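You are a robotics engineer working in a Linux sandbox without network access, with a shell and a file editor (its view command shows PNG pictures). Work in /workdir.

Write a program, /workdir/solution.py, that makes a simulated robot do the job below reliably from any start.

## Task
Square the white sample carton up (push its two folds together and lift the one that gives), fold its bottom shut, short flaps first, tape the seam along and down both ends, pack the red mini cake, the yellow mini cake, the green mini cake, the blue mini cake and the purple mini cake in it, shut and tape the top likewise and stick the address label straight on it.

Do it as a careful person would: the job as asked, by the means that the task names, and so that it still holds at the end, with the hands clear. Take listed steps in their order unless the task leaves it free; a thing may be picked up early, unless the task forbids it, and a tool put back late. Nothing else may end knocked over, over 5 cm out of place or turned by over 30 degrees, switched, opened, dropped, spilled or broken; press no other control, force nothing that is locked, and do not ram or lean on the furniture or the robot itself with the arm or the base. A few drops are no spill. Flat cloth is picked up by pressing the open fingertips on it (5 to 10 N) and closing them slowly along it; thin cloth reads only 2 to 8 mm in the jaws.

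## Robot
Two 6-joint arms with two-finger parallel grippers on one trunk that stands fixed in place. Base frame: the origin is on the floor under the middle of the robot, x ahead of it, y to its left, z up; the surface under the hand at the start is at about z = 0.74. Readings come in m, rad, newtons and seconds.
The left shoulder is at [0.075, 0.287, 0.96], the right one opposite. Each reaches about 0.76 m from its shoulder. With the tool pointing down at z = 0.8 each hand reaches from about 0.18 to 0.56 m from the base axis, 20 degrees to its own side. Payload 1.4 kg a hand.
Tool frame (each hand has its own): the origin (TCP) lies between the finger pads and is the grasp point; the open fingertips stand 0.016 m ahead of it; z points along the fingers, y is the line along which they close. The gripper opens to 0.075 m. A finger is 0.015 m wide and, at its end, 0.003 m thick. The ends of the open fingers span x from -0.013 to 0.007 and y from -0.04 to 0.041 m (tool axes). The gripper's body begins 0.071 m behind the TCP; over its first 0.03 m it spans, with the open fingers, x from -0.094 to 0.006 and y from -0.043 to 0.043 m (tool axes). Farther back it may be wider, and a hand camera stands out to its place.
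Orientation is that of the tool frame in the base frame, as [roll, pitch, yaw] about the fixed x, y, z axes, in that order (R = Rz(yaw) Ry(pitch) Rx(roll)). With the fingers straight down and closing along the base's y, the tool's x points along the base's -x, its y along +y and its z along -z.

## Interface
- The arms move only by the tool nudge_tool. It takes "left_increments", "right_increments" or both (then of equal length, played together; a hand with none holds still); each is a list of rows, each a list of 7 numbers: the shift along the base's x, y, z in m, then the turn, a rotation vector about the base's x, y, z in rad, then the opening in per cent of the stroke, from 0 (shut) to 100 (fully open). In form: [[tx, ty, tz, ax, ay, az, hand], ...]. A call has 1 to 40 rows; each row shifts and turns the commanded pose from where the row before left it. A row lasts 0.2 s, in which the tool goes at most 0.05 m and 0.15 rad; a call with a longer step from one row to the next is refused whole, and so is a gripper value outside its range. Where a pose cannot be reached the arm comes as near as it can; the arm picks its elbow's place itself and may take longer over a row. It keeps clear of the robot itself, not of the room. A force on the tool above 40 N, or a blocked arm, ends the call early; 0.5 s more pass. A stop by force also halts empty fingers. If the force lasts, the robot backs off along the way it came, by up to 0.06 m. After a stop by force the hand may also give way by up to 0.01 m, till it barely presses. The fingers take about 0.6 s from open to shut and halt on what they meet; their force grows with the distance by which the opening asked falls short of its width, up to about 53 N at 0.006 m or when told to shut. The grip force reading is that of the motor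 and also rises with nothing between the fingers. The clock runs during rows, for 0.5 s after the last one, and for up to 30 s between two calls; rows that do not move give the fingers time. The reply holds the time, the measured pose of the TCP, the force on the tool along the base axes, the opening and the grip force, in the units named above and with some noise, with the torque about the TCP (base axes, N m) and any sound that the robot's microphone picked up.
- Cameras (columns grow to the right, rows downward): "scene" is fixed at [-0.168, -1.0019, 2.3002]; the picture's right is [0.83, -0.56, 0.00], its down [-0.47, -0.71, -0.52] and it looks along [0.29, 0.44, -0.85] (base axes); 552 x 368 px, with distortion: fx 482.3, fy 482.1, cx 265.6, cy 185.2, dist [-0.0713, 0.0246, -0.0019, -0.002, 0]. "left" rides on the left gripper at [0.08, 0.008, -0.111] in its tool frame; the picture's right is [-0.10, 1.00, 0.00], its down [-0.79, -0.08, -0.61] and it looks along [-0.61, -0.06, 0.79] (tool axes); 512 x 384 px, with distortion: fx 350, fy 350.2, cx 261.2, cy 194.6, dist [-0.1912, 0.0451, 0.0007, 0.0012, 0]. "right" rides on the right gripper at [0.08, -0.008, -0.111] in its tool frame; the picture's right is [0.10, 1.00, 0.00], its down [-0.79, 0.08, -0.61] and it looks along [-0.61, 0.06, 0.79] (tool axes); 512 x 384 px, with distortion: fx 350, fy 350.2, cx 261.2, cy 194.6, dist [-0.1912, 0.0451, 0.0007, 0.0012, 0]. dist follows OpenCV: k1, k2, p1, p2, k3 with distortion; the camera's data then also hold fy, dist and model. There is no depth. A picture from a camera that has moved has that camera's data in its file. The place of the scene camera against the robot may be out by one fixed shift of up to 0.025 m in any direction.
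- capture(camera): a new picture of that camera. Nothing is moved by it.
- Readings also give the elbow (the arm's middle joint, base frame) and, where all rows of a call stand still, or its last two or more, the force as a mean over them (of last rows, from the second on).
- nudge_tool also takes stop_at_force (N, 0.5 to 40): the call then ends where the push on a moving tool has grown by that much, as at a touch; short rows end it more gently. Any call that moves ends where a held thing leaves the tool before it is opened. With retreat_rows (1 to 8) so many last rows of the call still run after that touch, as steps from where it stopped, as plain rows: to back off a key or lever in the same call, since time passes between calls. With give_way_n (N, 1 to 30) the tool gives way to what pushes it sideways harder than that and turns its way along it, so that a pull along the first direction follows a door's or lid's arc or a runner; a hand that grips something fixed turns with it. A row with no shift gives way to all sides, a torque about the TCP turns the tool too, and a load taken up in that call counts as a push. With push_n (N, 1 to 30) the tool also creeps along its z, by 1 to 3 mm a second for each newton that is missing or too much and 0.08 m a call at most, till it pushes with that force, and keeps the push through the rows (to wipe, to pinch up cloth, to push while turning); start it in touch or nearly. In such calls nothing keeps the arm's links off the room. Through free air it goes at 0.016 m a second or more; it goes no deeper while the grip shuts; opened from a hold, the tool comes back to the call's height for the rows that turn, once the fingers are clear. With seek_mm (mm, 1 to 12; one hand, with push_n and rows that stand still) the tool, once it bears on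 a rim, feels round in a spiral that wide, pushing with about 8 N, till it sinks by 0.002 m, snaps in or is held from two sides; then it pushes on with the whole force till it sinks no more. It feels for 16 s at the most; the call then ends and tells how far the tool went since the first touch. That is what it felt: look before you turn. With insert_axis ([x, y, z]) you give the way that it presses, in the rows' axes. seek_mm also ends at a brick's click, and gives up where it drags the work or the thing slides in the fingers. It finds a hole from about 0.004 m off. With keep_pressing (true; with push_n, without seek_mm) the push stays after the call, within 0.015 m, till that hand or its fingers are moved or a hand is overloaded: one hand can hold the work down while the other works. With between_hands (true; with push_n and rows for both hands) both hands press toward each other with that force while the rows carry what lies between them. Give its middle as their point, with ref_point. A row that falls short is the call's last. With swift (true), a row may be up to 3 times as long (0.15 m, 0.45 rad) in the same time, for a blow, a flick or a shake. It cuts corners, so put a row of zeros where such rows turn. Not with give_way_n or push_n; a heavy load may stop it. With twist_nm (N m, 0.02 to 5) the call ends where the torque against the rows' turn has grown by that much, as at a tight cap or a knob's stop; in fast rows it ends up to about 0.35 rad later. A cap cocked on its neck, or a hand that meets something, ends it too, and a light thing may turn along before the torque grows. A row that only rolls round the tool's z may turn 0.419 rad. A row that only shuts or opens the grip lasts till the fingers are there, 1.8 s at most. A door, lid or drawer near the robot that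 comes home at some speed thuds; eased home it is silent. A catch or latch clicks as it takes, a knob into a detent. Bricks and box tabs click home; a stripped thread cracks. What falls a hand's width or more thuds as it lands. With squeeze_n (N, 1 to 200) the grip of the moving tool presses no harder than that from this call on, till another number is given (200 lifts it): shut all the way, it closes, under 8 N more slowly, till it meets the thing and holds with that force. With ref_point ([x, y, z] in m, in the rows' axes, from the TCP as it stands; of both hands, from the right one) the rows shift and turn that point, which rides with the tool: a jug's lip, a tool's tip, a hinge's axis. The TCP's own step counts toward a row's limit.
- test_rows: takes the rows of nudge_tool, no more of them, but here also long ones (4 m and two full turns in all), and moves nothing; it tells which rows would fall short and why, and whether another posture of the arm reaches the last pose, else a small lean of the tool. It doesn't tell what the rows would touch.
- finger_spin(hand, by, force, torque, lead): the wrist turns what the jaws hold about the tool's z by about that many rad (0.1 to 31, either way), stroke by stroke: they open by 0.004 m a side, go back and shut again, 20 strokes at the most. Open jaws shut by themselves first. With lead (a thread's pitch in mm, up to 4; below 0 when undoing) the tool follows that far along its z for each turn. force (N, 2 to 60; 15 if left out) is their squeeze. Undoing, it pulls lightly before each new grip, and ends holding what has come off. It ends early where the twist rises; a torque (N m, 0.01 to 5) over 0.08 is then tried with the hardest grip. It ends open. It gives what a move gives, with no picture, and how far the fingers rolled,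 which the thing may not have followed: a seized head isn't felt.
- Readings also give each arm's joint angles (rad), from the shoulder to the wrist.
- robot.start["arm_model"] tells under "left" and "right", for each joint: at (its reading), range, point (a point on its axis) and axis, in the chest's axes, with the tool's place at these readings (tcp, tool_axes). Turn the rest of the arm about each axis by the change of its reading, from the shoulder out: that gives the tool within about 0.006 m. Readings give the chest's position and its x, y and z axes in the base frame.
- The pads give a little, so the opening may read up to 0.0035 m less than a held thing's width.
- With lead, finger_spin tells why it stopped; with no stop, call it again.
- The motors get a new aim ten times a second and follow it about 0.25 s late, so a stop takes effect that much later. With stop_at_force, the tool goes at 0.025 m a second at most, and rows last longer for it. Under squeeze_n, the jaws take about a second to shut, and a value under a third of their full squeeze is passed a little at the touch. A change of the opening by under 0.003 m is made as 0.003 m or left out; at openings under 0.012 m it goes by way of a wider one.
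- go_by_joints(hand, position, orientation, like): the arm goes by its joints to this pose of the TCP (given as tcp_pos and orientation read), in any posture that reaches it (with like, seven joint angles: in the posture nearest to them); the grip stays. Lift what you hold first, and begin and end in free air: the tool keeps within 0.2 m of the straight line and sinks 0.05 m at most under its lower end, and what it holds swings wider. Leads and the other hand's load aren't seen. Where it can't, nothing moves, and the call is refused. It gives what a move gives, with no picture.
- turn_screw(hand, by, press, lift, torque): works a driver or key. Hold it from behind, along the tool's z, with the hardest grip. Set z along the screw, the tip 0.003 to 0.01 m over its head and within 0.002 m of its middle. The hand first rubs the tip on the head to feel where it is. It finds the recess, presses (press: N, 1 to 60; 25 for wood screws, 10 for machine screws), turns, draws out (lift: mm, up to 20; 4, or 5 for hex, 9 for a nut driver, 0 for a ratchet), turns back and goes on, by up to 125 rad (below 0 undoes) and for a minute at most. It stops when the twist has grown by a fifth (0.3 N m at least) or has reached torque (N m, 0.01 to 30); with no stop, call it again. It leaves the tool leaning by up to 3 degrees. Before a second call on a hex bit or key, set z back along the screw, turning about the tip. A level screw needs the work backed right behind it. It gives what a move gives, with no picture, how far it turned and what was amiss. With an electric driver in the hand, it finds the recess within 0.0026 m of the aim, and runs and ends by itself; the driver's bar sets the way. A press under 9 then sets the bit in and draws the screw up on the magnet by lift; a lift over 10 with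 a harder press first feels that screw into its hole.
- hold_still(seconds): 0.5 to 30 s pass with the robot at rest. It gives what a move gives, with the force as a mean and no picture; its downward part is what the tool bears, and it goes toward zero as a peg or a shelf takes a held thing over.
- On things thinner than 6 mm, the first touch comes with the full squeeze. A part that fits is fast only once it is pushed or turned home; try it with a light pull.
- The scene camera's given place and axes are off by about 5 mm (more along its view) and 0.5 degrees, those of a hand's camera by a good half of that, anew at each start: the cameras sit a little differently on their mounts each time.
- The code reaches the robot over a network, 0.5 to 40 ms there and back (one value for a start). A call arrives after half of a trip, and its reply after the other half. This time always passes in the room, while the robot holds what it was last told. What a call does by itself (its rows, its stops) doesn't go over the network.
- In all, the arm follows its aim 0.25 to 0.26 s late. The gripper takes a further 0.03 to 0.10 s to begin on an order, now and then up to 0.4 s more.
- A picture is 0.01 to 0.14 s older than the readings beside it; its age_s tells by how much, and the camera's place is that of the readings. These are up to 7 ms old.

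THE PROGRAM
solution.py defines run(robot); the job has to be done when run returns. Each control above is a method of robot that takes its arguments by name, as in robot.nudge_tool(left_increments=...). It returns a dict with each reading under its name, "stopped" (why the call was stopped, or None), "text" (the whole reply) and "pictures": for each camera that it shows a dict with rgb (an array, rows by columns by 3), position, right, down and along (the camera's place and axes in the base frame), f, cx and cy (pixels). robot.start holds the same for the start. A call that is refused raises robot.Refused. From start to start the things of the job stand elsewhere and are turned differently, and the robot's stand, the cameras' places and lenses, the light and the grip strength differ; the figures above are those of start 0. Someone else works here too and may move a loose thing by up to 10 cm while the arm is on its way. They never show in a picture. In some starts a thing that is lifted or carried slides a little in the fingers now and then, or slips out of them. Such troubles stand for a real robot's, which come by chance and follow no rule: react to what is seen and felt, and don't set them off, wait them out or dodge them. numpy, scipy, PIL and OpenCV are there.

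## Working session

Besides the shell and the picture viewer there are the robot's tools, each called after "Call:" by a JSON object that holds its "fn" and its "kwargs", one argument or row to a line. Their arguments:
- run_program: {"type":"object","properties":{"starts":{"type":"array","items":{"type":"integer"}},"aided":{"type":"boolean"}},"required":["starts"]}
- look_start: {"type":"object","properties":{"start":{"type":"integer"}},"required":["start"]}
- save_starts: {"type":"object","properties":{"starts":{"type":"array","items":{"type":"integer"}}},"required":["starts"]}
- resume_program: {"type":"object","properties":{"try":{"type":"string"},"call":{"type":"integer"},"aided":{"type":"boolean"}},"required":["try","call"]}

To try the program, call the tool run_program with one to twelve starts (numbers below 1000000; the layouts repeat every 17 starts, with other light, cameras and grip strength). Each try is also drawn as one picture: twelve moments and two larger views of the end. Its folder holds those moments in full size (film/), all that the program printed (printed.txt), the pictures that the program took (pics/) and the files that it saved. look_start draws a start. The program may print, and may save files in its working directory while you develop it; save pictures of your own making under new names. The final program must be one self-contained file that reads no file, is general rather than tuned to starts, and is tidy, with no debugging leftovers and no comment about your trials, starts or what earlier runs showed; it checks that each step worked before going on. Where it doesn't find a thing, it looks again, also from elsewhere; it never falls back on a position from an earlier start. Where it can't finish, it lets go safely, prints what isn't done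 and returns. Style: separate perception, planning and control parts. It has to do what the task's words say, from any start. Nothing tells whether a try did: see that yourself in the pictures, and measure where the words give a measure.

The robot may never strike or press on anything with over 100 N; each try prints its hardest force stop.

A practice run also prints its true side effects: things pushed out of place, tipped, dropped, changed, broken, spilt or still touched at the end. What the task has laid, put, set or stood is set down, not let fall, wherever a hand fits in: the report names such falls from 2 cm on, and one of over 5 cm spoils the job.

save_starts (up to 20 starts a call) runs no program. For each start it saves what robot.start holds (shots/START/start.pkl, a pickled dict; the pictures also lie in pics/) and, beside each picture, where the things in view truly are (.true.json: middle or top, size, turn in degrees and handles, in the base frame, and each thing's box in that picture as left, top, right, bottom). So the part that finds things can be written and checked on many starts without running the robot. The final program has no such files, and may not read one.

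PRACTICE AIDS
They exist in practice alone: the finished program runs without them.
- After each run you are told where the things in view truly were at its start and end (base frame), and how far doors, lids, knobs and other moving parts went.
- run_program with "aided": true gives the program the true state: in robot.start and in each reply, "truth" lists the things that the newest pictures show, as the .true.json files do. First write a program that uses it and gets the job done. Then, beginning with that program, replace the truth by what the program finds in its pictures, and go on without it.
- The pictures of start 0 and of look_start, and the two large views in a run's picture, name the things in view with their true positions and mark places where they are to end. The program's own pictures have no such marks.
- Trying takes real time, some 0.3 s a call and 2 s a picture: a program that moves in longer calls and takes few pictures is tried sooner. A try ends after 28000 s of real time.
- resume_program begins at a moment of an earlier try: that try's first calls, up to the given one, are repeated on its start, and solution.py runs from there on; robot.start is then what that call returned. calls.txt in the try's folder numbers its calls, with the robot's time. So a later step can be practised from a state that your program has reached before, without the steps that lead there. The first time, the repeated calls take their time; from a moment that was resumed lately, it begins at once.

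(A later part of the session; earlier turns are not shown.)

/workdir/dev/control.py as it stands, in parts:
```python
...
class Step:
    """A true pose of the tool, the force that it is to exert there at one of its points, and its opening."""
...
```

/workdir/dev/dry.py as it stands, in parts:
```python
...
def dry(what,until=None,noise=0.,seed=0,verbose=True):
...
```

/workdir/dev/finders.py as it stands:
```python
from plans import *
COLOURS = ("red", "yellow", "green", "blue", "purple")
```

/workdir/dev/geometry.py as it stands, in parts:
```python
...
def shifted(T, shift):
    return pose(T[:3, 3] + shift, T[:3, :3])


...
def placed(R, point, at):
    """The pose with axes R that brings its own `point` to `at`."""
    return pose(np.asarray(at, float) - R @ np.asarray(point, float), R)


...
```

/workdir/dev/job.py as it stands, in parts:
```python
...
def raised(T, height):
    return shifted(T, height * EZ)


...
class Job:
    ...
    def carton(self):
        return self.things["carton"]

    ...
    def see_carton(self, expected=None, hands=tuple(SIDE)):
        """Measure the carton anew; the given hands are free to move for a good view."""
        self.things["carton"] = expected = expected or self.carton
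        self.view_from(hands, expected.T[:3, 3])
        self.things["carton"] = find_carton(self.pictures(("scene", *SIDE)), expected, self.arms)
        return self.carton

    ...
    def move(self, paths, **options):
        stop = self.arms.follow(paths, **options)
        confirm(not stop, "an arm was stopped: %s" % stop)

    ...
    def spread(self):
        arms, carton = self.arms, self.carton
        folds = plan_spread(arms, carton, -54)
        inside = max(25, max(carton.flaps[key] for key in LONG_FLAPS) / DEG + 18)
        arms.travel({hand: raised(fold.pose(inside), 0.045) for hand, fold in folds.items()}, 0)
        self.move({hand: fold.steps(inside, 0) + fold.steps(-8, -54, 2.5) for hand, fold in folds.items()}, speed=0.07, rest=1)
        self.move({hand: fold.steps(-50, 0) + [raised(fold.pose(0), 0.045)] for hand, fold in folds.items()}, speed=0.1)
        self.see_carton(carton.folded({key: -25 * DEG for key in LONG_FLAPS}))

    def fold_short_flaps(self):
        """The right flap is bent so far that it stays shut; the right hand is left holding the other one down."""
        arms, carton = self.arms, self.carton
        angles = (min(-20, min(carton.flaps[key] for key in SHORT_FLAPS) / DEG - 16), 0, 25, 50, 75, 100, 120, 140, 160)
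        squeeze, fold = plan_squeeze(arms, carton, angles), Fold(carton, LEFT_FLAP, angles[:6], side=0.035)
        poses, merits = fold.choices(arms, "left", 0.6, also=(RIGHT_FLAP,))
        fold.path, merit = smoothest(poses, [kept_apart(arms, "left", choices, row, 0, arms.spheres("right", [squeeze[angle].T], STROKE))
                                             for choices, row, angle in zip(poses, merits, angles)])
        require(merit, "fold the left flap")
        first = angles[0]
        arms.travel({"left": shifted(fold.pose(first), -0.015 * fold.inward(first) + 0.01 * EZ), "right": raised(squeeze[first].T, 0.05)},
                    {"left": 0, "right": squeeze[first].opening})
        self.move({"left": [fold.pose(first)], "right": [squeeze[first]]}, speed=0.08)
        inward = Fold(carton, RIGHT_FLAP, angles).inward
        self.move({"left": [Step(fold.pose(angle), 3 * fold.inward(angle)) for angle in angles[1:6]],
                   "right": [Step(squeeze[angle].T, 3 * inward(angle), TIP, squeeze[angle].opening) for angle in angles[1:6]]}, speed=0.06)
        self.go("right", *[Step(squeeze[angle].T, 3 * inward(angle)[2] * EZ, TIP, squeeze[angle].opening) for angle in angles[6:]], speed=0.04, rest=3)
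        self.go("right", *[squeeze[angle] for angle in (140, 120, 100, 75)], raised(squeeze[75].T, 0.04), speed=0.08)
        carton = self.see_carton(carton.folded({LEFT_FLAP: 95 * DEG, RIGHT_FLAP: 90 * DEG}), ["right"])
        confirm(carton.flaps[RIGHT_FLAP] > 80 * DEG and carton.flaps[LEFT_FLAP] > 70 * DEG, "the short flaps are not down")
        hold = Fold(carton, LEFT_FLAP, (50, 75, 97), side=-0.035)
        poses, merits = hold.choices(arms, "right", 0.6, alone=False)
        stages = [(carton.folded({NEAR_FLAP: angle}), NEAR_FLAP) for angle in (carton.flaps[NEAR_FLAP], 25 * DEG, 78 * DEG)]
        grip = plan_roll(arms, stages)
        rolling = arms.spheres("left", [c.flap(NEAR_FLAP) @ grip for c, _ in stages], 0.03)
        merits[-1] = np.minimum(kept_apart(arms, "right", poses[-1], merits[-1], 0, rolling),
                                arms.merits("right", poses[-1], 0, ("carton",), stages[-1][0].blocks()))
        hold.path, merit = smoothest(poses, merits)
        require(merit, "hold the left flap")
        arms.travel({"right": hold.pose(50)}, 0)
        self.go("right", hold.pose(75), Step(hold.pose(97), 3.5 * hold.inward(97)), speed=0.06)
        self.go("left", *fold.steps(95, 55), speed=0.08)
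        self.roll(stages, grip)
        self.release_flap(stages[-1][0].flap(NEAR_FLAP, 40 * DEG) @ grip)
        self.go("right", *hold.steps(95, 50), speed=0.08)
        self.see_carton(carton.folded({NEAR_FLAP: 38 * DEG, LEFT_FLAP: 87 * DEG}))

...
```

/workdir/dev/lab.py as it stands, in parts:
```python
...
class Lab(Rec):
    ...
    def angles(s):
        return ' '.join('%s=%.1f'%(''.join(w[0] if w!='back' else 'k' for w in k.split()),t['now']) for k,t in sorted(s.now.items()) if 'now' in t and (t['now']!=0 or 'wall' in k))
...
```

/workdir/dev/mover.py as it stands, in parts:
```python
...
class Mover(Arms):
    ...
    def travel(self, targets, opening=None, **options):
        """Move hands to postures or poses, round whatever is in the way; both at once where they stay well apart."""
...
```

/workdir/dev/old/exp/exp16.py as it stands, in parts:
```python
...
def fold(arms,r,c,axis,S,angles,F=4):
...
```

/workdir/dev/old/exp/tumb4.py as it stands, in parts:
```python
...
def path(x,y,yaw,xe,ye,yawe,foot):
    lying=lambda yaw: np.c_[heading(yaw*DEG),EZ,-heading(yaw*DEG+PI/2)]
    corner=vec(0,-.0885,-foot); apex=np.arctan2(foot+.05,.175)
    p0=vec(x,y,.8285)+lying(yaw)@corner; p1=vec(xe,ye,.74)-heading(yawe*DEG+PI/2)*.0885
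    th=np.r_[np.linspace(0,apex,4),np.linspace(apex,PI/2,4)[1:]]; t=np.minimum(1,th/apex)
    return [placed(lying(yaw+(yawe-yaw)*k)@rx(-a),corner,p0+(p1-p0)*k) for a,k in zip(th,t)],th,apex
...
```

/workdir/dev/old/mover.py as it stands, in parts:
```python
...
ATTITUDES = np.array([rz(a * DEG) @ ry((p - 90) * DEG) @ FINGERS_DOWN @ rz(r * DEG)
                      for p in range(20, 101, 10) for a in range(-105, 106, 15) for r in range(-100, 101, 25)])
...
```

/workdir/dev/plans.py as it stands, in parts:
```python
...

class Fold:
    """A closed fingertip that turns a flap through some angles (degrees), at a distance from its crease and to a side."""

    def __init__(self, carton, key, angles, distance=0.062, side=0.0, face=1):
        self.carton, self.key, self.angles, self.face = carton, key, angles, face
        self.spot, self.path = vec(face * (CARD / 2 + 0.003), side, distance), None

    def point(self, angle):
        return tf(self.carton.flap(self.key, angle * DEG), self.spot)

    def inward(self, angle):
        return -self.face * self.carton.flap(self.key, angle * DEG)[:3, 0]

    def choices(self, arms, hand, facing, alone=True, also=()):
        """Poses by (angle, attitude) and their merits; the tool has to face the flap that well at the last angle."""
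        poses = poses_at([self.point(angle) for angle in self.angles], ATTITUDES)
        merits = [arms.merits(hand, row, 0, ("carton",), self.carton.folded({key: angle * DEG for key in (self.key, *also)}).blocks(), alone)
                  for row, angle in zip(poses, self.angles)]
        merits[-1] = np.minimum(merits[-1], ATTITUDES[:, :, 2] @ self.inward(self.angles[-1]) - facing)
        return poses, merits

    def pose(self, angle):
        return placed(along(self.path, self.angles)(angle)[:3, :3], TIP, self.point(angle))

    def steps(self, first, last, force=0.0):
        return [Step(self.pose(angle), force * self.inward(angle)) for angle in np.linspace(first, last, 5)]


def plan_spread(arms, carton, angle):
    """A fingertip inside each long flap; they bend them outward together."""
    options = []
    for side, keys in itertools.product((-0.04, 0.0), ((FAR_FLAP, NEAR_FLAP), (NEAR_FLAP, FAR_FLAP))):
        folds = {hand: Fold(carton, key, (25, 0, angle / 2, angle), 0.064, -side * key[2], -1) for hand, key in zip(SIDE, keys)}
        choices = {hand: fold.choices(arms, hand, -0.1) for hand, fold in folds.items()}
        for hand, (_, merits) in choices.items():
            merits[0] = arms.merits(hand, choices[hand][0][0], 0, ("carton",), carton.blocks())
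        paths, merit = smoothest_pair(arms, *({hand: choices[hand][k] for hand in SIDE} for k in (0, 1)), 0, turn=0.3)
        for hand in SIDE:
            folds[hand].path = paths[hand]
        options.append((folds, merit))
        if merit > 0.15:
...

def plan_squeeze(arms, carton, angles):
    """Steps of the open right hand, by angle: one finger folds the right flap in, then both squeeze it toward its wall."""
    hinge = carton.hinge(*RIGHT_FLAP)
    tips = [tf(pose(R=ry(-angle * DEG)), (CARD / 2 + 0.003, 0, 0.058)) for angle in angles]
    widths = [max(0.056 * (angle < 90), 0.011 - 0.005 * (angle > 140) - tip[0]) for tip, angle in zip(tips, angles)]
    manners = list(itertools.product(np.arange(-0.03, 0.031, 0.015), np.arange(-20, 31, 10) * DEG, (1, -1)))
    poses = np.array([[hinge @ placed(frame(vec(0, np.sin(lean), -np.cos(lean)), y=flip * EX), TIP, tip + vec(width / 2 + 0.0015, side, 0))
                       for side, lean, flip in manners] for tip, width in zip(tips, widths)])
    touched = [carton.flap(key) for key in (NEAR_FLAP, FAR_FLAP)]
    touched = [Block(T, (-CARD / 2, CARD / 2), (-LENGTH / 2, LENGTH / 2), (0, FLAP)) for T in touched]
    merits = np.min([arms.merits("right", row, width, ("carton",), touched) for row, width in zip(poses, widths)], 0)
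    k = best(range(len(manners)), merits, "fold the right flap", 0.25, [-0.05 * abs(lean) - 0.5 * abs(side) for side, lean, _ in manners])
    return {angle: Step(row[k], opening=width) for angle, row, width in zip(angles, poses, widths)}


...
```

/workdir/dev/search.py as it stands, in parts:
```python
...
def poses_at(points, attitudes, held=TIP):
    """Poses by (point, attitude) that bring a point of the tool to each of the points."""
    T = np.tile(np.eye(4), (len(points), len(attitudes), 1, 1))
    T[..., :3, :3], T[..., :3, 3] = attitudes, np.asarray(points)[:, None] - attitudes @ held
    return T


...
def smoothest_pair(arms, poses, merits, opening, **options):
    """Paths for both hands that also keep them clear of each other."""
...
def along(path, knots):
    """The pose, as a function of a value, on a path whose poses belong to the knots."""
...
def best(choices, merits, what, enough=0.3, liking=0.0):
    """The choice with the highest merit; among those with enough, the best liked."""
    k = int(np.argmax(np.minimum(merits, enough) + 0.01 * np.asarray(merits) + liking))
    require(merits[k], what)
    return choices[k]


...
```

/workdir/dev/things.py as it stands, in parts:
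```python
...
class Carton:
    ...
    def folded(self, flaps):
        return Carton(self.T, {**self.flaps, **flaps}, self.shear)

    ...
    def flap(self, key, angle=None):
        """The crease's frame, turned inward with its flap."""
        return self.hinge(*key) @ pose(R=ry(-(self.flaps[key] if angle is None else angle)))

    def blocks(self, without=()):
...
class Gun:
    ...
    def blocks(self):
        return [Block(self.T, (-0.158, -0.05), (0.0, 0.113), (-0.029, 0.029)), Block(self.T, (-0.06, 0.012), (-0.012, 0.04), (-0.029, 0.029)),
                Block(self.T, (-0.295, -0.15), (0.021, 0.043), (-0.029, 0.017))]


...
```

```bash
        self.go("left", *[Step(between(a, b, part), -2 * EZ) for a, b in zip(poses, poses[1:]) for part in (0.5, 1)], speed=0.08, rest=1)
        self.things["carton"] = stages[-1][0]

    def release_flap(self, T):
        self.go("left", T, Step(T, opening=0.022), drawn_back(T, 0.055), speed=0.08)

    def fold_long_flaps(self):
        """Bend the far flap, bring the carton to the taping site, and leave the left hand holding both flaps down."""
        arms, carton = self.arms, self.carton
        site = standing_site(arms, TAPING_YAW)
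        there = carton.moved_to(pose((*site[:2, 3], carton.T[2, 3]), site[:3, :3]))
        stages = [(c.folded({FAR_FLAP: angle}), FAR_FLAP) for c, angle in (
            (carton, carton.flaps[FAR_FLAP]), (carton, 25 * DEG), (carton, 78 * DEG), (carton, 45 * DEG), (there, 42 * DEG))]
        arms.travel({"right": PARK["right"]})
        grip = plan_roll(arms, stages)
        self.roll(stages, grip)
        pinched = stages[-1][0].flap(FAR_FLAP) @ grip
        arms.settle({"left": pinched}, 0.004, 2)
        carton = self.see_carton(hands=["right"])
        push = Fold(carton, NEAR_FLAP, (carton.flaps[NEAR_FLAP] / DEG - 22, 45, 65, 90), 0.068, 0.02)
        push.path, merit = smoothest(*push.choices(arms, "right", 0.6, alone=False))
        require(merit, "push the near flap down")
        arms.travel({"right": push.pose(push.angles[0])}, 0)
        self.go("right", *push.steps(push.angles[0] + 15, 45, 1.5), *push.steps(50, 90, 3.5), Step(push.pose(90), -8 * EZ), speed=0.06)
        self.release_flap(carton.flap(FAR_FLAP, 40 * DEG) @ grip)
        carton = self.things["carton"] = carton.folded({NEAR_FLAP: PI / 2, FAR_FLAP: 38 * DEG})
        hold, v = plan_press(arms, "left", carton, [(-0.075, 0)], STROKE, alone=False), carton.T[:3, 1]
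        arms.travel({"left": shifted(hold, 0.025 * v + 0.075 * EZ)}, STROKE)
        self.go("left", shifted(hold, 0.02 * v + 0.05 * EZ), Step(raised(hold, 0.035), -3 * EZ), Step(hold, -10 * EZ), Step(hold, -18 * EZ), speed=0.04)
        self.go("right", push.pose(90), raised(push.pose(90), 0.05))
        carton = self.see_carton(carton.folded({FAR_FLAP: PI / 2, LEFT_FLAP: PI / 2, RIGHT_FLAP: PI / 2}), ["right"])
        confirm(min(carton.flaps[key] for key in LONG_FLAPS) > 80 * DEG, "the long flaps are not down")

    # ---- tape ----------------------------------------------------------------------
    def tape(self):
        arms, carton = self.arms, self.carton
        R = carton.T[:3, :3]
        raises, merit = plan_taping(arms, carton, TAPING_GRIP)
        require(merit, "tape the seam")
        self.take_gun(TAPING_GRIP, 0.06)
        grip = self.gun_grip
        roller = inv(grip)[:3, 3]

        def step(x, z, raise_by, fx=0.0, fz=0.0):
            return Step(gun_upright(carton, x, z, raise_by) @ grip, R @ vec(fx, 0, fz), roller)

        def run(steps):
            for s in steps:
                pressing = R.T @ s.wrench[:3]
                arms.track([{"right": [s]}], R.T[np.abs(pressing) < 1.2], speed=0.05)

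        steps = [step(x, z, raise_by, fx, fz) for (x, z, _, _, fx, fz), raise_by in zip(TAPE_PATH, raises)]
        cuts = [step(-WALL_RUN, TAPE_PATH[-1][1], raise_by, 3.5, 0) for raise_by in (42, 50, 56, 62)]
        beside = arms.spheres("right", [s.T for s in steps[HAND_OVER:] + cuts])
        hold = plan_press(arms, "left", carton, [(x, 0.066) for x in np.arange(-0.1, -0.01, 0.02)], 0, beside, "hold the carton")
        arms.travel({"right": steps[0].T}, speed=0.15, turn=0.5)
        run(steps[:HAND_OVER + 1])
        self.go("left", arms.aimed("left"), raised(arms.aimed("left"), 0.035))
        arms.travel({"left": raised(hold, 0.03)}, 0)
        self.go("left", hold, Step(hold, -16 * EZ), speed=0.06)
        run(steps[HAND_OVER + 1:])
        for cut in cuts:
            run([cut])
            if "snap" in str(arms.reading.get("heard")):
                break
        run([step(-WALL_RUN - 0.03, TAPE_PATH[-1][1] + 0.005, 45), step(-WALL_RUN - 0.03, TOP + 0.04, 55)])
        self.go("left", hold, raised(hold, 0.03))
        arms.travel({"left": PARK["left"]})
        arms.travel({"right": raised(self.gun_rest.T @ grip, 0.06)}, speed=0.15, turn=0.5)
        self.put_gun_down(self.gun_rest)
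        self.see_carton()

    # ---- cakes and label -----------------------------------------------------------
    def pack(self, name):
        arms, spot = self.arms, CAKE_SPOTS[COLOURS.index(name)]
        poses, setting = plan_packing(arms, name, self.carton, spot)
        if np.minimum(setting, cake_merits(arms, "right", name, self.things[name].T).max(1)).max() < min(0.03, setting.max() - 0.01):
            self.move_cake(name, self.carton.points(), ["left"], True)
        arms.travel({"left": PARK["left"]})
        tilt = best(range(len(poses)), np.minimum(setting, cake_merits(arms, "right", name, self.things[name].T).max(1)),
                    "pack the %s cake" % name, 0.1, -0.0002 * np.abs(CAKE_TILTS))
        self.pick_cake("right", name, tilt)
        self.set_cake_down("right", poses[tilt], 0.2, 0.066)
        self.things[name] = Cake(self.carton.T @ pose((*spot, CARD / 2 - SHORT_HEIGHT / 2)))

    def stick_label(self):
        arms, carton = self.arms, self.carton
        arms.travel({"right": PARK["right"]})
        self.view_from(["left"], self.things["feeder"].T[:3, 3], 0.33)
        label = (self.things.update(feeder=find_feeder(self.pictures(["left"]), self.things["feeder"])) or self.things["feeder"]).T
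        way = np.array([label, shifted(label, -0.04 * label[:3, 0]), label_on(carton, 0, 0.012, 12), label_on(carton, 0.07, 0.07, 20)])
        grip = best(LABEL_GRIPS, arms.merits("left", way[:, None] @ LABEL_GRIPS, 0.035, ("feeder", "carton"), ends=0).min(0), "take the label",
                    0.15, -0.001 * np.arange(len(LABEL_GRIPS)))
        arms.travel({"left": way[1] @ grip}, 0.035)
        self.arrive("left", label @ grip, speed=0.04)
        arms.grip("left", 0, 5)
        self.go("left", *[shifted(label @ grip, rise * EZ - back * label[:3, 0]) for rise, back in ((0.015, 0.005), (0.05, 0.03))], speed=0.025)
        self.go("left", shifted(label @ grip, 0.14 * EZ - 0.06 * label[:3, 0]), speed=0.06)
        arms.take("left", carried(inv(grip), balls((-0.03, 0, -0.015), (0.03, 0, -0.055), 0.04, 2)))
        arms.travel({"left": label_on(carton, 0, 0.1) @ grip}, speed=0.12, turn=0.4)
        self.arrive("left", label_on(carton, 0, 0.075, 5) @ grip, speed=0.05)
        offset = (arms.aimed("left") - label_on(carton, 0, 0.075, 5) @ grip)[:3, 3]
        self.go("left", *[shifted(label_on(carton, 0, height, pitch) @ grip, offset) for height, pitch in ((0.04, 15), (0.012, 12))], speed=0.03)
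        arms.take("left", NONE)
        dab = plan_press(arms, "right", carton, [(0.015, 0)], alone=False)
        arms.travel({"right": raised(dab, 0.05)}, 0)
        self.go("right", dab, Step(dab, -8 * EZ), speed=0.05)
        arms.grip("left", 0.014)
        self.go("left", label_on(carton, 0.05, 0.012, 12) @ grip, speed=0.02)
        self.go("left", label_on(carton, 0.07, 0.07, 20) @ grip)
        self.go("right", dab, raised(dab, 0.05))
        arms.travel({"left": PARK["left"]})
        for x in (0.028, -0.015, -0.055):
            dab = plan_press(arms, "right", carton, [(x, 0)], 0.04)
            arms.travel({"right": raised(dab, 0.04)}, 0.04)
            self.go("right", dab, Step(dab, -7 * EZ), dab, raised(dab, 0.04), speed=0.06)
        self.see_carton()
E
cat > drive.py <<'E'
"""dev driver: truth-backed finders, checkpoints, dry world"""
import glob, time, copy
import job as J
from job import *
from lab import Lab, log, pickle, os, sys, traceback
from lab2 import true_carton
np.set_printoptions(precision=3,suppress=True,linewidth=200)
EDGE={3:.22,11:.33,15:.17,10:.25}
def relabel(c,guess):
    best=None
    for s in ((1,1,1),(1,-1,-1),(-1,1,-1),(-1,-1,1)):
        T=c.T@pose(R=np.diag(s).astype(float)); score=np.trace(T[:3,:3].T@guess.T[:3,:3])
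        if best is None or score>best[0]: best=(score,Carton(T,{(e*s[2],a,d*s[a]):v for (e,a,d),v in c.flaps.items()},c.shear*s[2]))
    return best[1]
def truth_carton(truth):
    """frame with z toward the top end"""
    loc={'left':-EX,'right':EX,'front':EY,'back':-EY}
    shear=(90-truth.get('right wall',truth.get('left wall'))['now'])*DEG; best=None
    for sh in (shear,-shear):
        c=Carton(np.eye(4),None,sh); P=[];Q=[]
        for k,t in truth.items():
            w=k.split()
            if k=='carton': P.append(c.hinge(1,1,1)[:3,3]*vec(1,1,0)); Q.append(t['centre'])
            elif w[-1]=='flap':
                key=(1 if w[1]=='top' else -1,int(w[0] in('front','back')),int(loc[w[0]].sum())); P.append(c.hinge(*key)[:3,3]); Q.append(t['pivot']); c.flaps[key]=t['now']*DEG
            elif w[-1]=='wall': P.append(c.hinge(1,int(w[0]=='back'),int(loc[w[0]].sum()))[:3,3]*vec(1,1,0)); Q.append(t['centre'])
        P,Q=np.array(P),np.array(Q); R,e=Rotation.align_vectors(Q-Q.mean(0),P-P.mean(0)); R=R.as_matrix(); c.T=pose(Q.mean(0)-R@P.mean(0),R)
        if best is None or e<best[0]: best=(e,c)
    return best[1],best[0]
def show(c):
    f=lambda e:' '.join('%d'%round(c.flaps[(e,)+k[1:]]/DEG) for k in (LEFT_FLAP,RIGHT_FLAP,NEAR_FLAP,FAR_FLAP))
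    return 'at %s yaw %.1f z%s shear %.1f LRNF %s / %s'%(c.T[:3,3],azimuth(c.T[:3,0])/DEG,c.T[:3,2].round(2),c.shear/DEG,f(1),f(-1))
def cake_colours(views,cakes):
    hues=dict(red=0,yellow=25,green=52,blue=112,purple=142); S=np.zeros((len(cakes),5))
    for v in views:
        hsv=cv2.cvtColor(v.rgb,cv2.COLOR_RGB2HSV).astype(float)
        for i,t in enumerate(cakes):
            uv=v.project(np.array([vec(*t['centre'])+.016*heading(a)+.015*EZ for a in range(6)]))
            for u,w in uv[v.shows(uv)].astype(int):
                if hsv[w,u,1]>130 and hsv[w,u,2]>40: S[i]+=[abs(wrap(hsv[w,u,0]-h,180))<12 for h in hues.values()]
    from scipy.optimize import linear_sum_assignment
    return {COLOURS[j]:cakes[i] for i,j in zip(*linear_sum_assignment(-S))}
class Truth:
    def __init__(s,lab,start): s.r=lab; s.start=start
    def keep(s,kind,views,expected,true,**k):
        pickle.dump(dict(kind=kind,views=views,expected=expected,true=true,n=s.r.n,**k),open('see_%03d_%s.pkl'%(s.r.n,kind),'wb'))
    def gun(s): t=s.r.truth['red tape gun']; return Gun.lying_at(t['centre'],t['yaw']*DEG)
    def feeder(s): t=s.r.truth['address label']; return Feeder(pose(t['centre'],rz((t['yaw']+90)*DEG)))
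    def find_things(s,views,scene):
        c=truth_carton(s.r.truth)[0]; c=relabel(c,Carton(pose(R=lying(-PI/2)))); c=lying_carton(*footing(c),FLAT)
        d=dict(bench=Bench(on_table((EDGE[s.start],-.2)),.5),feeder=s.feeder(),gun=s.gun(),carton=c)
        d.update({k:Cake(on_table(t['centre'])) for k,t in cake_colours(views,list(s.r.all_cakes.values())).items()})
        s.keep('things',views+[scene],None,d); return d
    def find_carton(s,views,expected,arms):
        fresh={k:t for k,t in s.r.truth.items() if t['n']>s.r.n-len(views)}
        c,e=truth_carton({**{k:t for k,t in s.r.truth.items() if 'wall' in k and not any('wall' in f for f in fresh)},**fresh})
        for k,t in s.r.truth.items():
            w=k.split()
            if w[-1]=='flap': c.flaps[(1 if w[1]=='top' else -1,int(w[0] in('front','back')),1 if w[0] in('right','front') else -1)]=t['now']*DEG
        c=relabel(c,expected); log('SEE',s.r.n,show(c),'off',(difference(expected.T,c.T)*np.r_[[1000]*3,[1/DEG]*3]).round(),'fit %.4f'%e)
        s.keep('carton',views,expected,c,arms=[arms.spheres(h,arms.where(h),arms.width(h)) for h in SIDE],things=dict(arms.things)); return c
    def find_cake(s,views,name,expected):
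        t=min(s.r.cakes,key=lambda t:norm(t['centre']-expected.T[:3,3])); c=Cake(on_table(t['centre'])); log('CAKE',s.r.n,name,t['centre'],(c.T-expected.T)[:2,3])
        s.keep('cake',views,expected,c,name=name); return c
    def find_gun(s,views,expected): g=s.gun(); log('GUN',s.r.n,difference(expected.T,g.T)); s.keep('gun',views,expected,g); return g
    def find_feeder(s,views,expected): g=s.feeder(); s.keep('feeder',views,expected,g); return g
    def install(s):
        for n in dir(s):
            if n.startswith('find_'): setattr(J,n,getattr(s,n))
def steps():
    close=lambda end:[(end+'_spread',Job.spread),(end+'_short',Job.fold_short_flaps),(end+'_long',Job.fold_long_flaps),(end+'_tape',Job.tape)]
    return ([('survey',Job.survey),('room',Job.make_room),('square',Job.square),('stand',lambda j:j.stand_up(HEIGHT/2+FLAP)),('stage',Job.stage_gun)]+close('b')
        +[('lay',Job.lay_down),('stand2',lambda j:j.stand_up(TOP))]+close('t')[:1]+[(c,lambda j,c=c:j.pack(c)) for c in COLOURS]+close('t')[1:]
        +[('label',Job.stick_label),('home',Job.return_gun)])
def checkpoint(job,lab,name):
    a=job.arms; d={k:v for k,v in a.__dict__.items() if k not in('robot','reading')}
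    pickle.dump(dict(name=name,arms=d,job={k:v for k,v in job.__dict__.items() if k not in('arms','things')},n=lab.n,truth=lab.truth,cakes=lab.cakes,all_cakes=lab.all_cakes,
        reading={k:v for k,v in a.reading.items() if k!='pictures'}),open('ck_%03d_%s.pkl'%(lab.n,name),'wb'))
    log('CK',lab.n,name,'t=%.0f'%a.reading['time'])
def load_checkpoint(job,lab,f):
    d=pickle.load(open(f,'rb')); job.arms.__dict__.update(d['arms']); job.arms.reading=d['reading']; job.things=job.arms.things; job.__dict__.update(d['job'])
    lab.n,lab.truth,lab.cakes,lab.all_cakes=d['n'],d['truth'],d['cakes'],d['all_cakes']; return d['name']
def play(job,lab,after,until):
    todo=steps(); names=[n for n,_ in todo]
    for name,f in todo[names.index(after)+1 if after else 0:names.index(until)+1 if until else None]:
        f(job); checkpoint(job,lab,name)
def run(robot,ck=None,until=None):
    lab=Lab(robot); start=int(os.getcwd().split('start')[-1]); Truth(lab,start%17).install()
    if ck:
        class S: start=pickle.load(open(ck,'rb'))['reading']
        job=Job(S); job.arms.robot=lab; after=load_checkpoint(job,lab,ck)
    else: job,after=Job(lab),None
    try: play(job,lab,after,until)
    except Exception as e:
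        log(traceback.format_exc()); print('FAILED',lab.n,e)
        for c in ('scene','left','right'): job.arms.look(c)
        log('END',show(relabel(truth_carton(lab.truth)[0],job.carton)))
E
python - <<'E'
s=open('/workdir/dev/lab.py').read()
s=s.replace("s.truth={}; s.cakes=[];","s.truth={}; s.cakes=[]; s.all_cakes={};")
s=s.replace("        if ck: s.cakes=ck\n","        if ck: s.cakes=ck\n        s.all_cakes.update({tuple(np.round(t['centre'],2)):t for t in ck})\n        for t in r.get('truth',[]): t['n']=s.n\n        if r.get('heard'): log('HEARD',s.n,r['heard'])\n")
open('/workdir/dev/lab.py','w').write(s)
E
cat > dry.py <<'E'
"""dry run of the job against an ideal robot and world: python dry.py LAYOUT|CHECKPOINT [until] [noise]"""
from drive import *
import drive, lab
class Dry:
    class Refused(Exception): pass
    def __init__(s,start):
        s.r={k:v for k,v in start.items() if k!='truth'}; s.r['pictures']=pickle.load(open('/workdir/shots/3/start.pkl','rb'))['pictures']; s.start=s.r; s.t=0; s.n=0
        s.T={h:forward(h,np.delete(s.r[h+'_joint angles'],2)) for h in SIDE}; s.truth={}; s.cakes=[]; s.all_cakes={}
    def reply(s):
        r=dict(s.r); r['stopped']=None; r['text']=''; r['time']=s.t; s.n+=1
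        for h in SIDE:
            r[h+'_joint angles']=np.insert(inverse(h,s.T[h]),2,0); r[h+'_tcp_pos']=s.T[h][:3,3]; r[h+'_orientation']=Rotation.from_matrix(s.T[h][:3,:3]).as_euler('xyz')
        return r
    def nudge_tool(s,**k):
        n=0
        for h in SIDE:
            for row in k.get(h+'_increments',[]):
                assert norm(row[:3])<=.05 and norm(row[3:6])<=.15, row
                s.T[h]=moved(s.T[h],np.array(row[:6]))
            n=max(n,len(k.get(h+'_increments',[])))
        s.t+=n*.2+.5; return s.reply()
    def go_by_joints(s,hand,position,orientation,like=None):
        s.T[hand]=pose(position,Rotation.from_euler('xyz',orientation).as_matrix()); s.t+=2; return s.reply()
    def hold_still(s,seconds): s.t+=seconds; return s.reply()
    def capture(s,camera): return s.reply()
def dry(what,until=None,noise=0.,seed=0,verbose=True):
    os.makedirs('/workdir/tmp/dry',exist_ok=True); os.chdir('/workdir/tmp/dry'); rnd=np.random.default_rng(seed)
    def jitter(c):
        if not noise: return c
        return c.moved_to(turned(shifted(c.T,np.r_[rnd.normal(0,noise*.01,2),0]),rz(rnd.normal(0,noise*3*DEG)),c.T[:3,3]))
    J.find_carton=lambda views,expected,arms: jitter(expected)
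    J.find_cake=lambda views,name,expected: expected
    J.find_gun=J.find_feeder=lambda views,expected: expected
    J.confirm=lambda *a: None
    low=[]
    def require(merit,what):
        if merit<.1: low.append('%s %.2f'%(what,merit))
    import search, plans
    J.require=search.require=plans.require=require
    Arms.where=lambda s,h: s.aimed(h)
    if isinstance(what,str):
        d=Dry(pickle.load(open(what,'rb'))['reading']); job=Job(d); after=load_checkpoint(job,d,what); d.T=dict(job.arms.aim)
    else:
        d=Dry(pickle.load(open('/workdir/shots/3/start.pkl','rb'))); job=Job(d); job.things.update(what); after='survey'; job.arms.swing({h:[PARK[h]] for h in SIDE})
    todo=steps(); names=[n for n,_ in todo]; out=[]
    for name,f in todo[names.index(after)+1:names.index(until)+1 if until else None]:
        t,c=d.t,time.time(); del low[:]
        try: f(job)
        except Exception as e:
            if verbose: traceback.print_exc()
            out.append('%s FAILED %s %s'%(name,e,low)); print(out[-1]) if verbose else 0; break
        if low: out.append('%s: %s'%(name,'; '.join(low)))
        if verbose: print('%-9s %4.0fs cpu %.1f %s'%(name,d.t-t,time.time()-c,'; '.join(low)),flush=True)
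    return job,out,d.t
def layout(s):
    f=glob.glob('/workdir/runs/*_start%d/see_*_things.pkl'%s)
    if f: return pickle.load(open(sorted(f)[-1],'rb'))['true']
    from rec import load
    class L: truth={}; all_cakes={}; n=0
    for x in load('6_%d'%s):
        for t in x[3].get('truth',[]):
            if t['name']=='mini cake': L.all_cakes[tuple(t['centre'])]=t
            else: L.truth[t['name'].replace('white sample ','').replace('carton ','')]=t
    views,scene,_=pickle.load(open(glob.glob('/workdir/runs/006_start%d/survey.pkl'%s)[0],'rb')); T=Truth(L,s); T.keep=lambda *a:0
    return T.find_things(views,scene)
if __name__=='__main__':
    a=sys.argv[1:]+[None]*3
    job,_,t=dry(layout(int(a[0])) if a[0].isdigit() else a[0],a[1] if a[1]!='-' else None,float(a[2] or 0)); print('total %.0f s'%t)
E
python dry.py 3
```

```text
Traceback (most recent call last):
  File "/workdir/dev/dry.py", line 68, in <module>
    job,_,t=dry(layout(int(a[0])) if a[0].isdigit() else a[0],a[1] if a[1]!='-' else None,float(a[2] or 0)); print('total %.0f s'%t)
            ~~~^^^^^^^^^^^^^^^^^^^^^^^^^^^^^^^^^^^^^^^^^^^^^^^^^^^^^^^^^^^^^^^^^^^^^^^^^^^^^^^^^^^^^^^^^^^^
  File "/workdir/dev/dry.py", line 44, in dry
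    d=Dry(pickle.load(open('/workdir/shots/3/start.pkl','rb'))); job=Job(d); job.things.update(what); after='survey'; job.arms.swing({h:[PARK[h]] for h in SIDE})
                                                                     ~~~^^^
  File "/workdir/dev/job.py", line 28, in __init__
    self.arms = Mover(robot)
                ~~~~~^^^^^^^
  File "/workdir/dev/mover.py", line 8, in __init__
    super().__init__(robot)
    ~~~~~~~~~~~~~~~~^^^^^^^
  File "/workdir/dev/control.py", line 44, in __init__
    self.stay(hand, STROKE)
    ~~~~~~~~~^^^^^^^^^^^^^^
  File "/workdir/dev/control.py", line 49, in stay
    self.goal[hand] = Step(self.where(hand), opening=self.goal[hand].opening if opening is None else opening)
                           ~~~~~~~~~~^^^^^^
  File "/workdir/dev/dry.py", line 40, in <lambda>
    Arms.where=lambda s,h: s.aimed(h)
                           ~~~~~~~^^^
  File "/workdir/dev/control.py", line 67, in aimed
    return self.goal[hand].T
           ~~~~~~~~~^^^^^^
KeyError: 'left'
```

```bash
cd /workdir/dev; sed -i 's/Arms.where=lambda s,h: s.aimed(h)/Arms.where=lambda s,h: s.aimed(h) if h in s.goal else s.model[h].true_pose(s.joints(h))/' dry.py
sed -i '/flat = lying_carton(tf(arms.where("left"), TIP)\[:2\]/d' job.py
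python dry.py 3 2>&1 | tail -30
```

```text
room        55s cpu 1.6 
square      34s cpu 0.7 
stand       16s cpu 0.4 
stage        0s cpu 0.0 
Traceback (most recent call last):
  File "/workdir/dev/dry.py", line 48, in dry
    try: f(job)
         ~^^^^^
  File "/workdir/dev/job.py", line 304, in spread
    arms.travel({hand: raised(fold.pose(inside), 0.045) for hand, fold in folds.items()}, 0)
    ~~~~~~~~~~~^^^^^^^^^^^^^^^^^^^^^^^^^^^^^^^^^^^^^^^^^^^^^^^^^^^^^^^^^^^^^^^^^^^^^^^^^^^^^
  File "/workdir/dev/mover.py", line 66, in travel
    routes = {hand: route for hand in waiting for route in [self.way(hand, targets[hand], opening[hand])] if route}
                                                            ~~~~~~~~^^^^^^^^^^^^^^^^^^^^^^^^^^^^^^^^^^^^
  File "/workdir/dev/mover.py", line 58, in way
    raise Failure("a pose is beyond the reach of the %s arm" % hand)
geometry.Failure: a pose is beyond the reach of the left arm
b_spread FAILED a pose is beyond the reach of the left arm ['spread the long flaps 0.07']
total 107 s
```

```bash
cd /workdir/dev; python - <<'E'
s=open('plans.py').read()
a=s.index('class Fold:'); b=s.index('def plan_squeeze')
s=s[:a]+'''class Fold:
    """A closed fingertip that turns a flap through some angles (degrees), at a distance from its crease and to a side.
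    It comes in from an entry point, which lies `rise` above the first."""

    def __init__(self, carton, key, angles, distance=0.062, side=0.0, face=1, rise=0.01):
        self.carton, self.key, self.angles, self.face, self.rise = carton, key, angles, face, rise
        self.spot, self.path = vec(face * (CARD / 2 + 0.003), side, distance), None

    def point(self, angle):
        return tf(self.carton.flap(self.key, angle * DEG), self.spot)

    def inward(self, angle):
        return -self.face * self.carton.flap(self.key, angle * DEG)[:3, 0]

    def choices(self, arms, hand, facing, alone=True, also=()):
        """Poses by (waypoint, attitude) and their merits; the tool has to face the flap that well at the last angle."""
        poses = poses_at([self.point(self.angles[0]) + self.rise * EZ] + [self.point(angle) for angle in self.angles], ATTITUDES)
        cartons = [self.carton] * 2 + [self.carton.folded({key: angle * DEG for key in (self.key, *also)}) for angle in self.angles[1:]]
        merits = [arms.merits(hand, row, 0, ("carton",), carton.blocks(), alone) for row, carton in zip(poses, cartons)]
        merits[-1] = np.minimum(merits[-1], ATTITUDES[:, :, 2] @ self.inward(self.angles[-1]) - facing)
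        return poses, merits

    @property
    def entry(self):
        return self.path[0]

    def pose(self, angle):
        return placed(along(self.path[1:], self.angles)(angle)[:3, :3], TIP, self.point(angle))

    def steps(self, first, last, force=0.0):
        return [Step(self.pose(angle), force * self.inward(angle)) for angle in np.linspace(first, last, 5)]


def plan_spread(arms, carton, angle):
    """A fingertip inside each long flap; they bend them outward together."""
    options = []
    for side, keys in itertools.product((-0.03, -0.06, 0.0), ((NEAR_FLAP, FAR_FLAP), (FAR_FLAP, NEAR_FLAP))):
        firsts = [max(0, carton.flaps[key] / DEG) for key in keys]
        folds = {hand: Fold(carton, key, (first + 22, first, angle / 2, angle), 0.064, -side * key[2], -1, 0.04)
                 for hand, key, first in zip(SIDE, keys, firsts)}
        choices = {hand: fold.choices(arms, hand, -0.1) for hand, fold in folds.items()}
        paths, merit = smoothest_pair(arms, *({hand: choices[hand][k] for hand in SIDE} for k in (0, 1)), 0, turn=0.3)
        for hand in SIDE:
            folds[hand].path = paths[hand]
        options.append((folds, merit))
        if merit > 0.1:
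            break
    return best(*zip(*options), "spread the long flaps")


'''+s[b:]
open('plans.py','w').write(s)
s=open('job.py').read()
a=s.index("        inside = max(25"); b=s.index("        self.see_carton(carton.folded({key: -25")
s=s[:a]+'''        arms.travel({hand: fold.entry for hand, fold in folds.items()}, 0)
        self.move({hand: fold.steps(fold.angles[0], 0) + fold.steps(-8, -54, 2.5) for hand, fold in folds.items()}, speed=0.07, rest=1)
        self.move({hand: fold.steps(-50, 5) + [fold.entry] for hand, fold in folds.items()}, speed=0.1)
'''+s[b:]
s=s.replace('''for choices, row, angle in zip(poses, merits, angles)])''','''for choices, row, angle in zip(poses, merits, angles[:1] + angles)])''')
s=s.replace('''{"left": shifted(fold.pose(first), -0.015 * fold.inward(first) + 0.01 * EZ), "right"''','''{"left": fold.entry, "right"''')
s=s.replace('''arms.travel({"right": hold.pose(50)}, 0)''','''arms.travel({"right": hold.entry}, 0)''')
s=s.replace('''arms.travel({"right": push.pose(push.angles[0])}, 0)''','''arms.travel({"right": push.entry}, 0)''')
open('job.py','w').write(s)
E
python dry.py 3 2>&1 | tail -30
```

```text
room        55s cpu 1.6 
square      34s cpu 0.7 
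stand       16s cpu 0.4 
stage        0s cpu 0.0 
b_spread    15s cpu 3.2 spread the long flaps 0.07
Traceback (most recent call last):
  File "/workdir/dev/dry.py", line 48, in dry
    try: f(job)
         ~^^^^^
  File "/workdir/dev/job.py", line 318, in fold_short_flaps
    arms.travel({"left": fold.entry, "right": raised(squeeze[first].T, 0.05)},
    ~~~~~~~~~~~^^^^^^^^^^^^^^^^^^^^^^^^^^^^^^^^^^^^^^^^^^^^^^^^^^^^^^^^^^^^^^^
  File "/workdir/dev/mover.py", line 66, in travel
    routes = {hand: route for hand in waiting for route in [self.way(hand, targets[hand], opening[hand])] if route}
                                                            ~~~~~~~~^^^^^^^^^^^^^^^^^^^^^^^^^^^^^^^^^^^^
  File "/workdir/dev/mover.py", line 58, in way
    raise Failure("a pose is beyond the reach of the %s arm" % hand)
geometry.Failure: a pose is beyond the reach of the right arm
b_short FAILED a pose is beyond the reach of the right arm []
total 122 s
```

```bash
cd /workdir/dev; python - <<'E'
s=open('job.py').read()
s=s.replace('''"right": raised(squeeze[first].T, 0.05)},''','''"right": shifted(squeeze[first].T, 0.015 * carton.T[:3, 0])},''')
s=s.replace('''raised(squeeze[75].T, 0.04), speed=0.08)''','''squeeze[50], speed=0.08)''')
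open('job.py','w').write(s)
E
python dry.py 3 2>&1 | tail -30
```

```text
room        55s cpu 1.6 
square      34s cpu 0.7 
stand       16s cpu 0.4 
stage        0s cpu 0.0 
b_spread    15s cpu 3.1 spread the long flaps 0.07
b_short     42s cpu 1.3 take a long flap 0.07
b_long      39s cpu 0.9 take a long flap 0.06; press on the carton -0.03
b_tape      86s cpu 0.9 
lay         35s cpu 1.3 
stand2      19s cpu 0.8 
t_spread    17s cpu 3.6 
red         24s cpu 0.4 
yellow      24s cpu 0.5 pack the yellow cake 0.01
green       28s cpu 0.6 
blue        23s cpu 0.6 
purple      48s cpu 1.2 pack the purple cake 0.08
t_short     40s cpu 1.3 take a long flap 0.07
t_long      37s cpu 0.9 take a long flap 0.06; press on the carton -0.03
t_tape      88s cpu 1.0 tape the seam 0.09
label       65s cpu 0.9 
home        14s cpu 0.2 
total 752 s
```

```bash
cd /workdir/dev; (python dry.py 11 2>&1 | tail -22 > ../tmp/d11.txt &  python dry.py 15 2>&1 | tail -22 > ../tmp/d15.txt; wait); paste ../tmp/d11.txt ../tmp/d15.txt | cut -c1-200
cat > ../solution.py <<'E'
import sys
sys.path.insert(0,'/workdir/dev')
import drive
def run(robot): drive.run(robot,None,None)
E
```

```text
room        70s cpu 6.2 	room        19s cpu 0.7 
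square      34s cpu 0.7 	square      31s cpu 0.6 
stand       16s cpu 0.5 	stand       18s cpu 0.5 
stage       15s cpu 0.2 move the tape gun 0.09; take the tape gun 0.09	stage       19s cpu 0.3 
b_spread    15s cpu 4.7 spread the long flaps 0.07	b_spread    13s cpu 4.6 spread the long flaps 0.07
b_short     42s cpu 1.5 take a long flap 0.07	b_short     42s cpu 1.4 take a long flap 0.07
b_long      42s cpu 1.1 take a long flap 0.06; press on the carton -0.03	b_long      39s cpu 1.2 take a long flap 0.06; press on the carton -0.03
b_tape      88s cpu 1.0 	b_tape      87s cpu 1.3 
lay         37s cpu 1.6 	lay         35s cpu 1.8 
stand2      18s cpu 0.5 	stand2      18s cpu 0.6 
t_spread    12s cpu 4.3 	t_spread    12s cpu 4.4 
red         23s cpu 0.4 	red         24s cpu 0.4 
yellow      25s cpu 0.5 pack the yellow cake 0.01	yellow      24s cpu 0.5 pack the yellow cake 0.01
green       24s cpu 0.5 	green       21s cpu 0.6 
blue        22s cpu 0.4 pack the blue cake 0.05; take the blue cake 0.05	blue        31s cpu 0.7 
purple      23s cpu 0.5 pack the purple cake 0.07; take the purple cake 0.07	purple      22s cpu 0.6 pack the purple cake 0.08
t_short     40s cpu 1.5 take a long flap 0.07	t_short     40s cpu 1.8 take a long flap 0.07
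t_long      37s cpu 0.9 take a long flap 0.06; press on the carton -0.03	t_long      37s cpu 1.0 take a long flap 0.06; press on the carton -0.03
t_tape      86s cpu 0.9 	t_tape      88s cpu 1.2 tape the seam 0.09
label       63s cpu 0.9 	label       62s cpu 1.0 
home        14s cpu 0.2 move the tape gun 0.09	home        18s cpu 0.2 move the tape gun 0.06
total 749 s	total 702 s
```

Call:
{"fn": "run_program", "kwargs": {
  "starts": [3,15],
  "aided": true
}}

```text
start 3: the program ran to its end; ended at 189 s after 149 calls; force stops 0; side effects: none; picture: runs/044_start3/film.png
truly, at the start (base frame, m): white sample carton middle [0.372, -0.214, 0.742], turned -88.0 degrees; mini cake middle [0.294, 0.19, 0.76], turned 18.0 degrees; white sample carton inside top [0.327, -0.216, 0.828], turned -88.0 degrees; mini cake middle [0.327, 0.031, 0.76], turned -106.0 degrees; mini cake middle [0.42, -0.016, 0.76], turned -171.0 degrees; mini cake middle [0.541, -0.087, 0.76], turned 9.0 degrees; mini cake middle [0.376, 0.221, 0.76], turned -108.0 degrees; address label middle [0.537, 0.071, 0.815], turned -88.0 degrees; white sample carton left bottom flap middle [0.28, -0.183, 0.749], turned to 0.0 degrees (shut 90.0, open 0.0); white sample carton left wall middle [0.37, -0.179, 0.749], turned to 2.0 degrees (shut 90.0, open 0.0); white sample carton front bottom flap middle [0.278, -0.218, 0.742], turned to 0.0 degrees (shut 90.0, open 0.0); white sample carton left top flap middle [0.46, -0.175, 0.749], turned to 0.0 degrees (shut 90.0, open 0.0); white sample carton front top flap middle [0.465, -0.21, 0.742], turned to 0.0 degrees (shut 90.0, open 0.0); white sample carton back bottom flap middle [0.285, -0.388, 0.752], turned to 0.0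 degrees (shut 90.0, open 0.0); white sample carton back wall middle [0.379, -0.384, 0.752], turned to 178.0 degrees (shut 90.0, open 0.0); white sample carton right bottom flap middle [0.29, -0.423, 0.745], turned to -0.0 degrees (shut 90.0, open 0.0)
truly, at the end (base frame, m): white sample carton middle [0.372, -0.214, 0.742], turned -88.0 degrees; mini cake middle [0.294, 0.19, 0.76], turned 18.0 degrees; white sample carton inside top [0.327, -0.216, 0.828], turned -88.0 degrees; mini cake middle [0.327, 0.031, 0.76], turned -106.0 degrees; mini cake middle [0.418, 0.049, 0.76], turned 174.0 degrees; mini cake middle [0.571, -0.099, 0.76], turned -6.0 degrees; mini cake middle [0.376, 0.221, 0.76], turned -108.0 degrees; address label middle [0.537, 0.071, 0.815], turned -88.0 degrees; white sample carton left bottom flap middle [0.28, -0.183, 0.749], turned to 0.0 degrees (shut 90.0, open 0.0); white sample carton left wall middle [0.37, -0.179, 0.749], turned to 2.0 degrees (shut 90.0, open 0.0); white sample carton front bottom flap middle [0.278, -0.218, 0.742], turned to 0.0 degrees (shut 90.0, open 0.0); white sample carton back bottom flap middle [0.285, -0.388, 0.752], turned to 0.0 degrees (shut 90.0, open 0.0); white sample carton left top flap middle [0.46, -0.175, 0.749], turned to 0.0 degrees (shut 90.0, open 0.0); white sample carton right bottom flap middle [0.29, -0.423, 0.745], turned to -0.0 degrees (shut 90.0, open 0.0); white sample carton front top flap middle [0.465, -0.21, 0.742], turned to 0.0 degrees (shut 90.0, open 0.0); white sample carton back wall middle [0.379, -0.384, 0.752], turned to 178.0 degrees (shut 90.0, open 0.0)
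truly, parts that move: white sample carton left bottom flap turns from 90 (shut) to 0 (open) degrees: 0 at the start, 0 to 0 on the way, 0 at the end; white sample carton left wall turns from 90 (shut) to 0 (open) degrees: 2 at the start, 2 to 2 on the way, 2 at the end; white sample carton front bottom flap turns from 90 (shut) to 0 (open) degrees: 0 at the start, 0 to 0 on the way, 0 at the end; white sample carton left top flap turns from 90 (shut) to 0 (open) degrees: 0 at the start, 0 to 0 on the way, 0 at the end; white sample carton front top flap turns from 90 (shut) to 0 (open) degrees: 0 at the start, 0 to 0 on the way, 0 at the end; white sample carton back bottom flap turns from 90 (shut) to 0 (open) degrees: 0 at the start, 0 to 0 on the way, 0 at the end; white sample carton back wall turns from 90 (shut) to 0 (open) degrees: 178 at the start, 178 to 178 on the way, 178 at the end; white sample carton right bottom flap turns from 90 (shut) to 0 (open) degrees: -0 at the start, -0 to -0 on the way, -0 at the end
FAILED 146 the flat carton does not come to its place

start 15: the program ran to its end; ended at 112 s after 95 calls; force stops 0; side effects: none; picture: runs/044_start15/film.png
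truly, at the start (base frame, m): white sample carton middle [0.312, -0.197, 0.742], turned -97.0 degrees; mini cake middle [0.332, 0.266, 0.76], turned -66.0 degrees; white sample carton inside top [0.268, -0.191, 0.828], turned -97.0 degrees; mini cake middle [0.253, -0.013, 0.76], turned -125.0 degrees; mini cake middle [0.227, 0.13, 0.76], turned 151.0 degrees; mini cake middle [0.362, 0.134, 0.76], turned -94.0 degrees; mini cake middle [0.359, 0.034, 0.76], turned -30.0 degrees; address label middle [0.463, 0.167, 0.815], turned -81.0 degrees; white sample carton left wall middle [0.316, -0.162, 0.749], turned to 2.0 degrees (shut 90.0, open 0.0); white sample carton left top flap middle [0.406, -0.173, 0.749], turned to 0.0 degrees (shut 90.0, open 0.0); white sample carton front top flap middle [0.405, -0.208, 0.742], turned to 0.0 degrees (shut 90.0, open 0.0); white sample carton left bottom flap middle [0.227, -0.151, 0.749], turned to 0.0 degrees (shut 90.0, open 0.0); white sample carton front bottom flap middle [0.219, -0.185, 0.742], turned to 0.0 degrees (shut 90.0, open 0.0); label feeder middle [0.489, 0.171, 0.777], turned -81.0 degrees; white sample carton back wall middle [0.291, -0.365, 0.752], turned to 178.0 degrees (shut 90.0, open 0.0); white sample carton back top flap middle [0.385, -0.377, 0.752], turned to 0.0 degrees (shut 90.0, open 0.0)
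truly, at the end (base frame, m): white sample carton middle [0.321, -0.21, 0.742], turned -97.0 degrees; mini cake middle [0.332, 0.266, 0.76], turned -66.0 degrees; white sample carton inside top [0.277, -0.204, 0.829], turned -97.0 degrees; mini cake middle [0.269, 0.026, 0.76], turned -35.0 degrees; mini cake middle [0.227, 0.13, 0.76], turned 151.0 degrees; mini cake middle [0.362, 0.134, 0.76], turned -94.0 degrees; mini cake middle [0.359, 0.034, 0.76], turned -30.0 degrees; address label middle [0.463, 0.167, 0.815], turned -81.0 degrees; white sample carton back bottom flap middle [0.207, -0.366, 0.751], turned to 0.4 degrees (shut 90.0, open 0.0); white sample carton front bottom flap middle [0.228, -0.198, 0.742], turned to 0.1 degrees (shut 90.0, open 0.0); white sample carton back wall middle [0.3, -0.378, 0.752], turned to 178.0 degrees (shut 90.0, open 0.0); white sample carton left bottom flap middle [0.236, -0.164, 0.749], turned to -0.2 degrees (shut 90.0, open 0.0); white sample carton right bottom flap middle [0.206, -0.402, 0.745], turned to -0.1 degrees (shut 90.0, open 0.0); white sample carton left wall middle [0.325, -0.175, 0.749], turned to 2.0 degrees (shut 90.0, open 0.0); white sample carton right wall middle [0.295, -0.413, 0.745], turned to 2.0 degrees (shut 90.0, open 0.0); white sample carton back top flap middle [0.393, -0.39, 0.752], turned to -0.7 degrees (shut 90.0, open 0.0)
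truly, parts that move: white sample carton left wall turns from 90 (shut) to 0 (open) degrees: 2 at the start, 2 to 13.7 on the way, 2 at the end; white sample carton left top flap turns from 90 (shut) to 0 (open) degrees: 0 at the start, 0 to 0.1 on the way, 0.1 at the end; white sample carton front top flap turns from 90 (shut) to 0 (open) degrees: 0 at the start, 0 to 0.1 on the way, 0.1 at the end; white sample carton left bottom flap turns from 90 (shut) to 0 (open) degrees: 0 at the start, -1.9 to 0 on the way, -0.2 at the end; white sample carton front bottom flap turns from 90 (shut) to 0 (open) degrees: 0 at the start, 0 to 2.8 on the way, 0.1 at the end; white sample carton back wall turns from 90 (shut) to 0 (open) degrees: 178 at the start, 166.3 to 178 on the way, 178 at the end; white sample carton back top flap turns from 90 (shut) to 0 (open) degrees: 0 at the start, -0.7 to 0 on the way, -0.7 at the end; white sample carton right wall turns from 90 (shut) to 0 (open) degrees: 2 at the start, 2 to 13.7 on the way, 2 at the end
FAILED 92 the carton is not square
```

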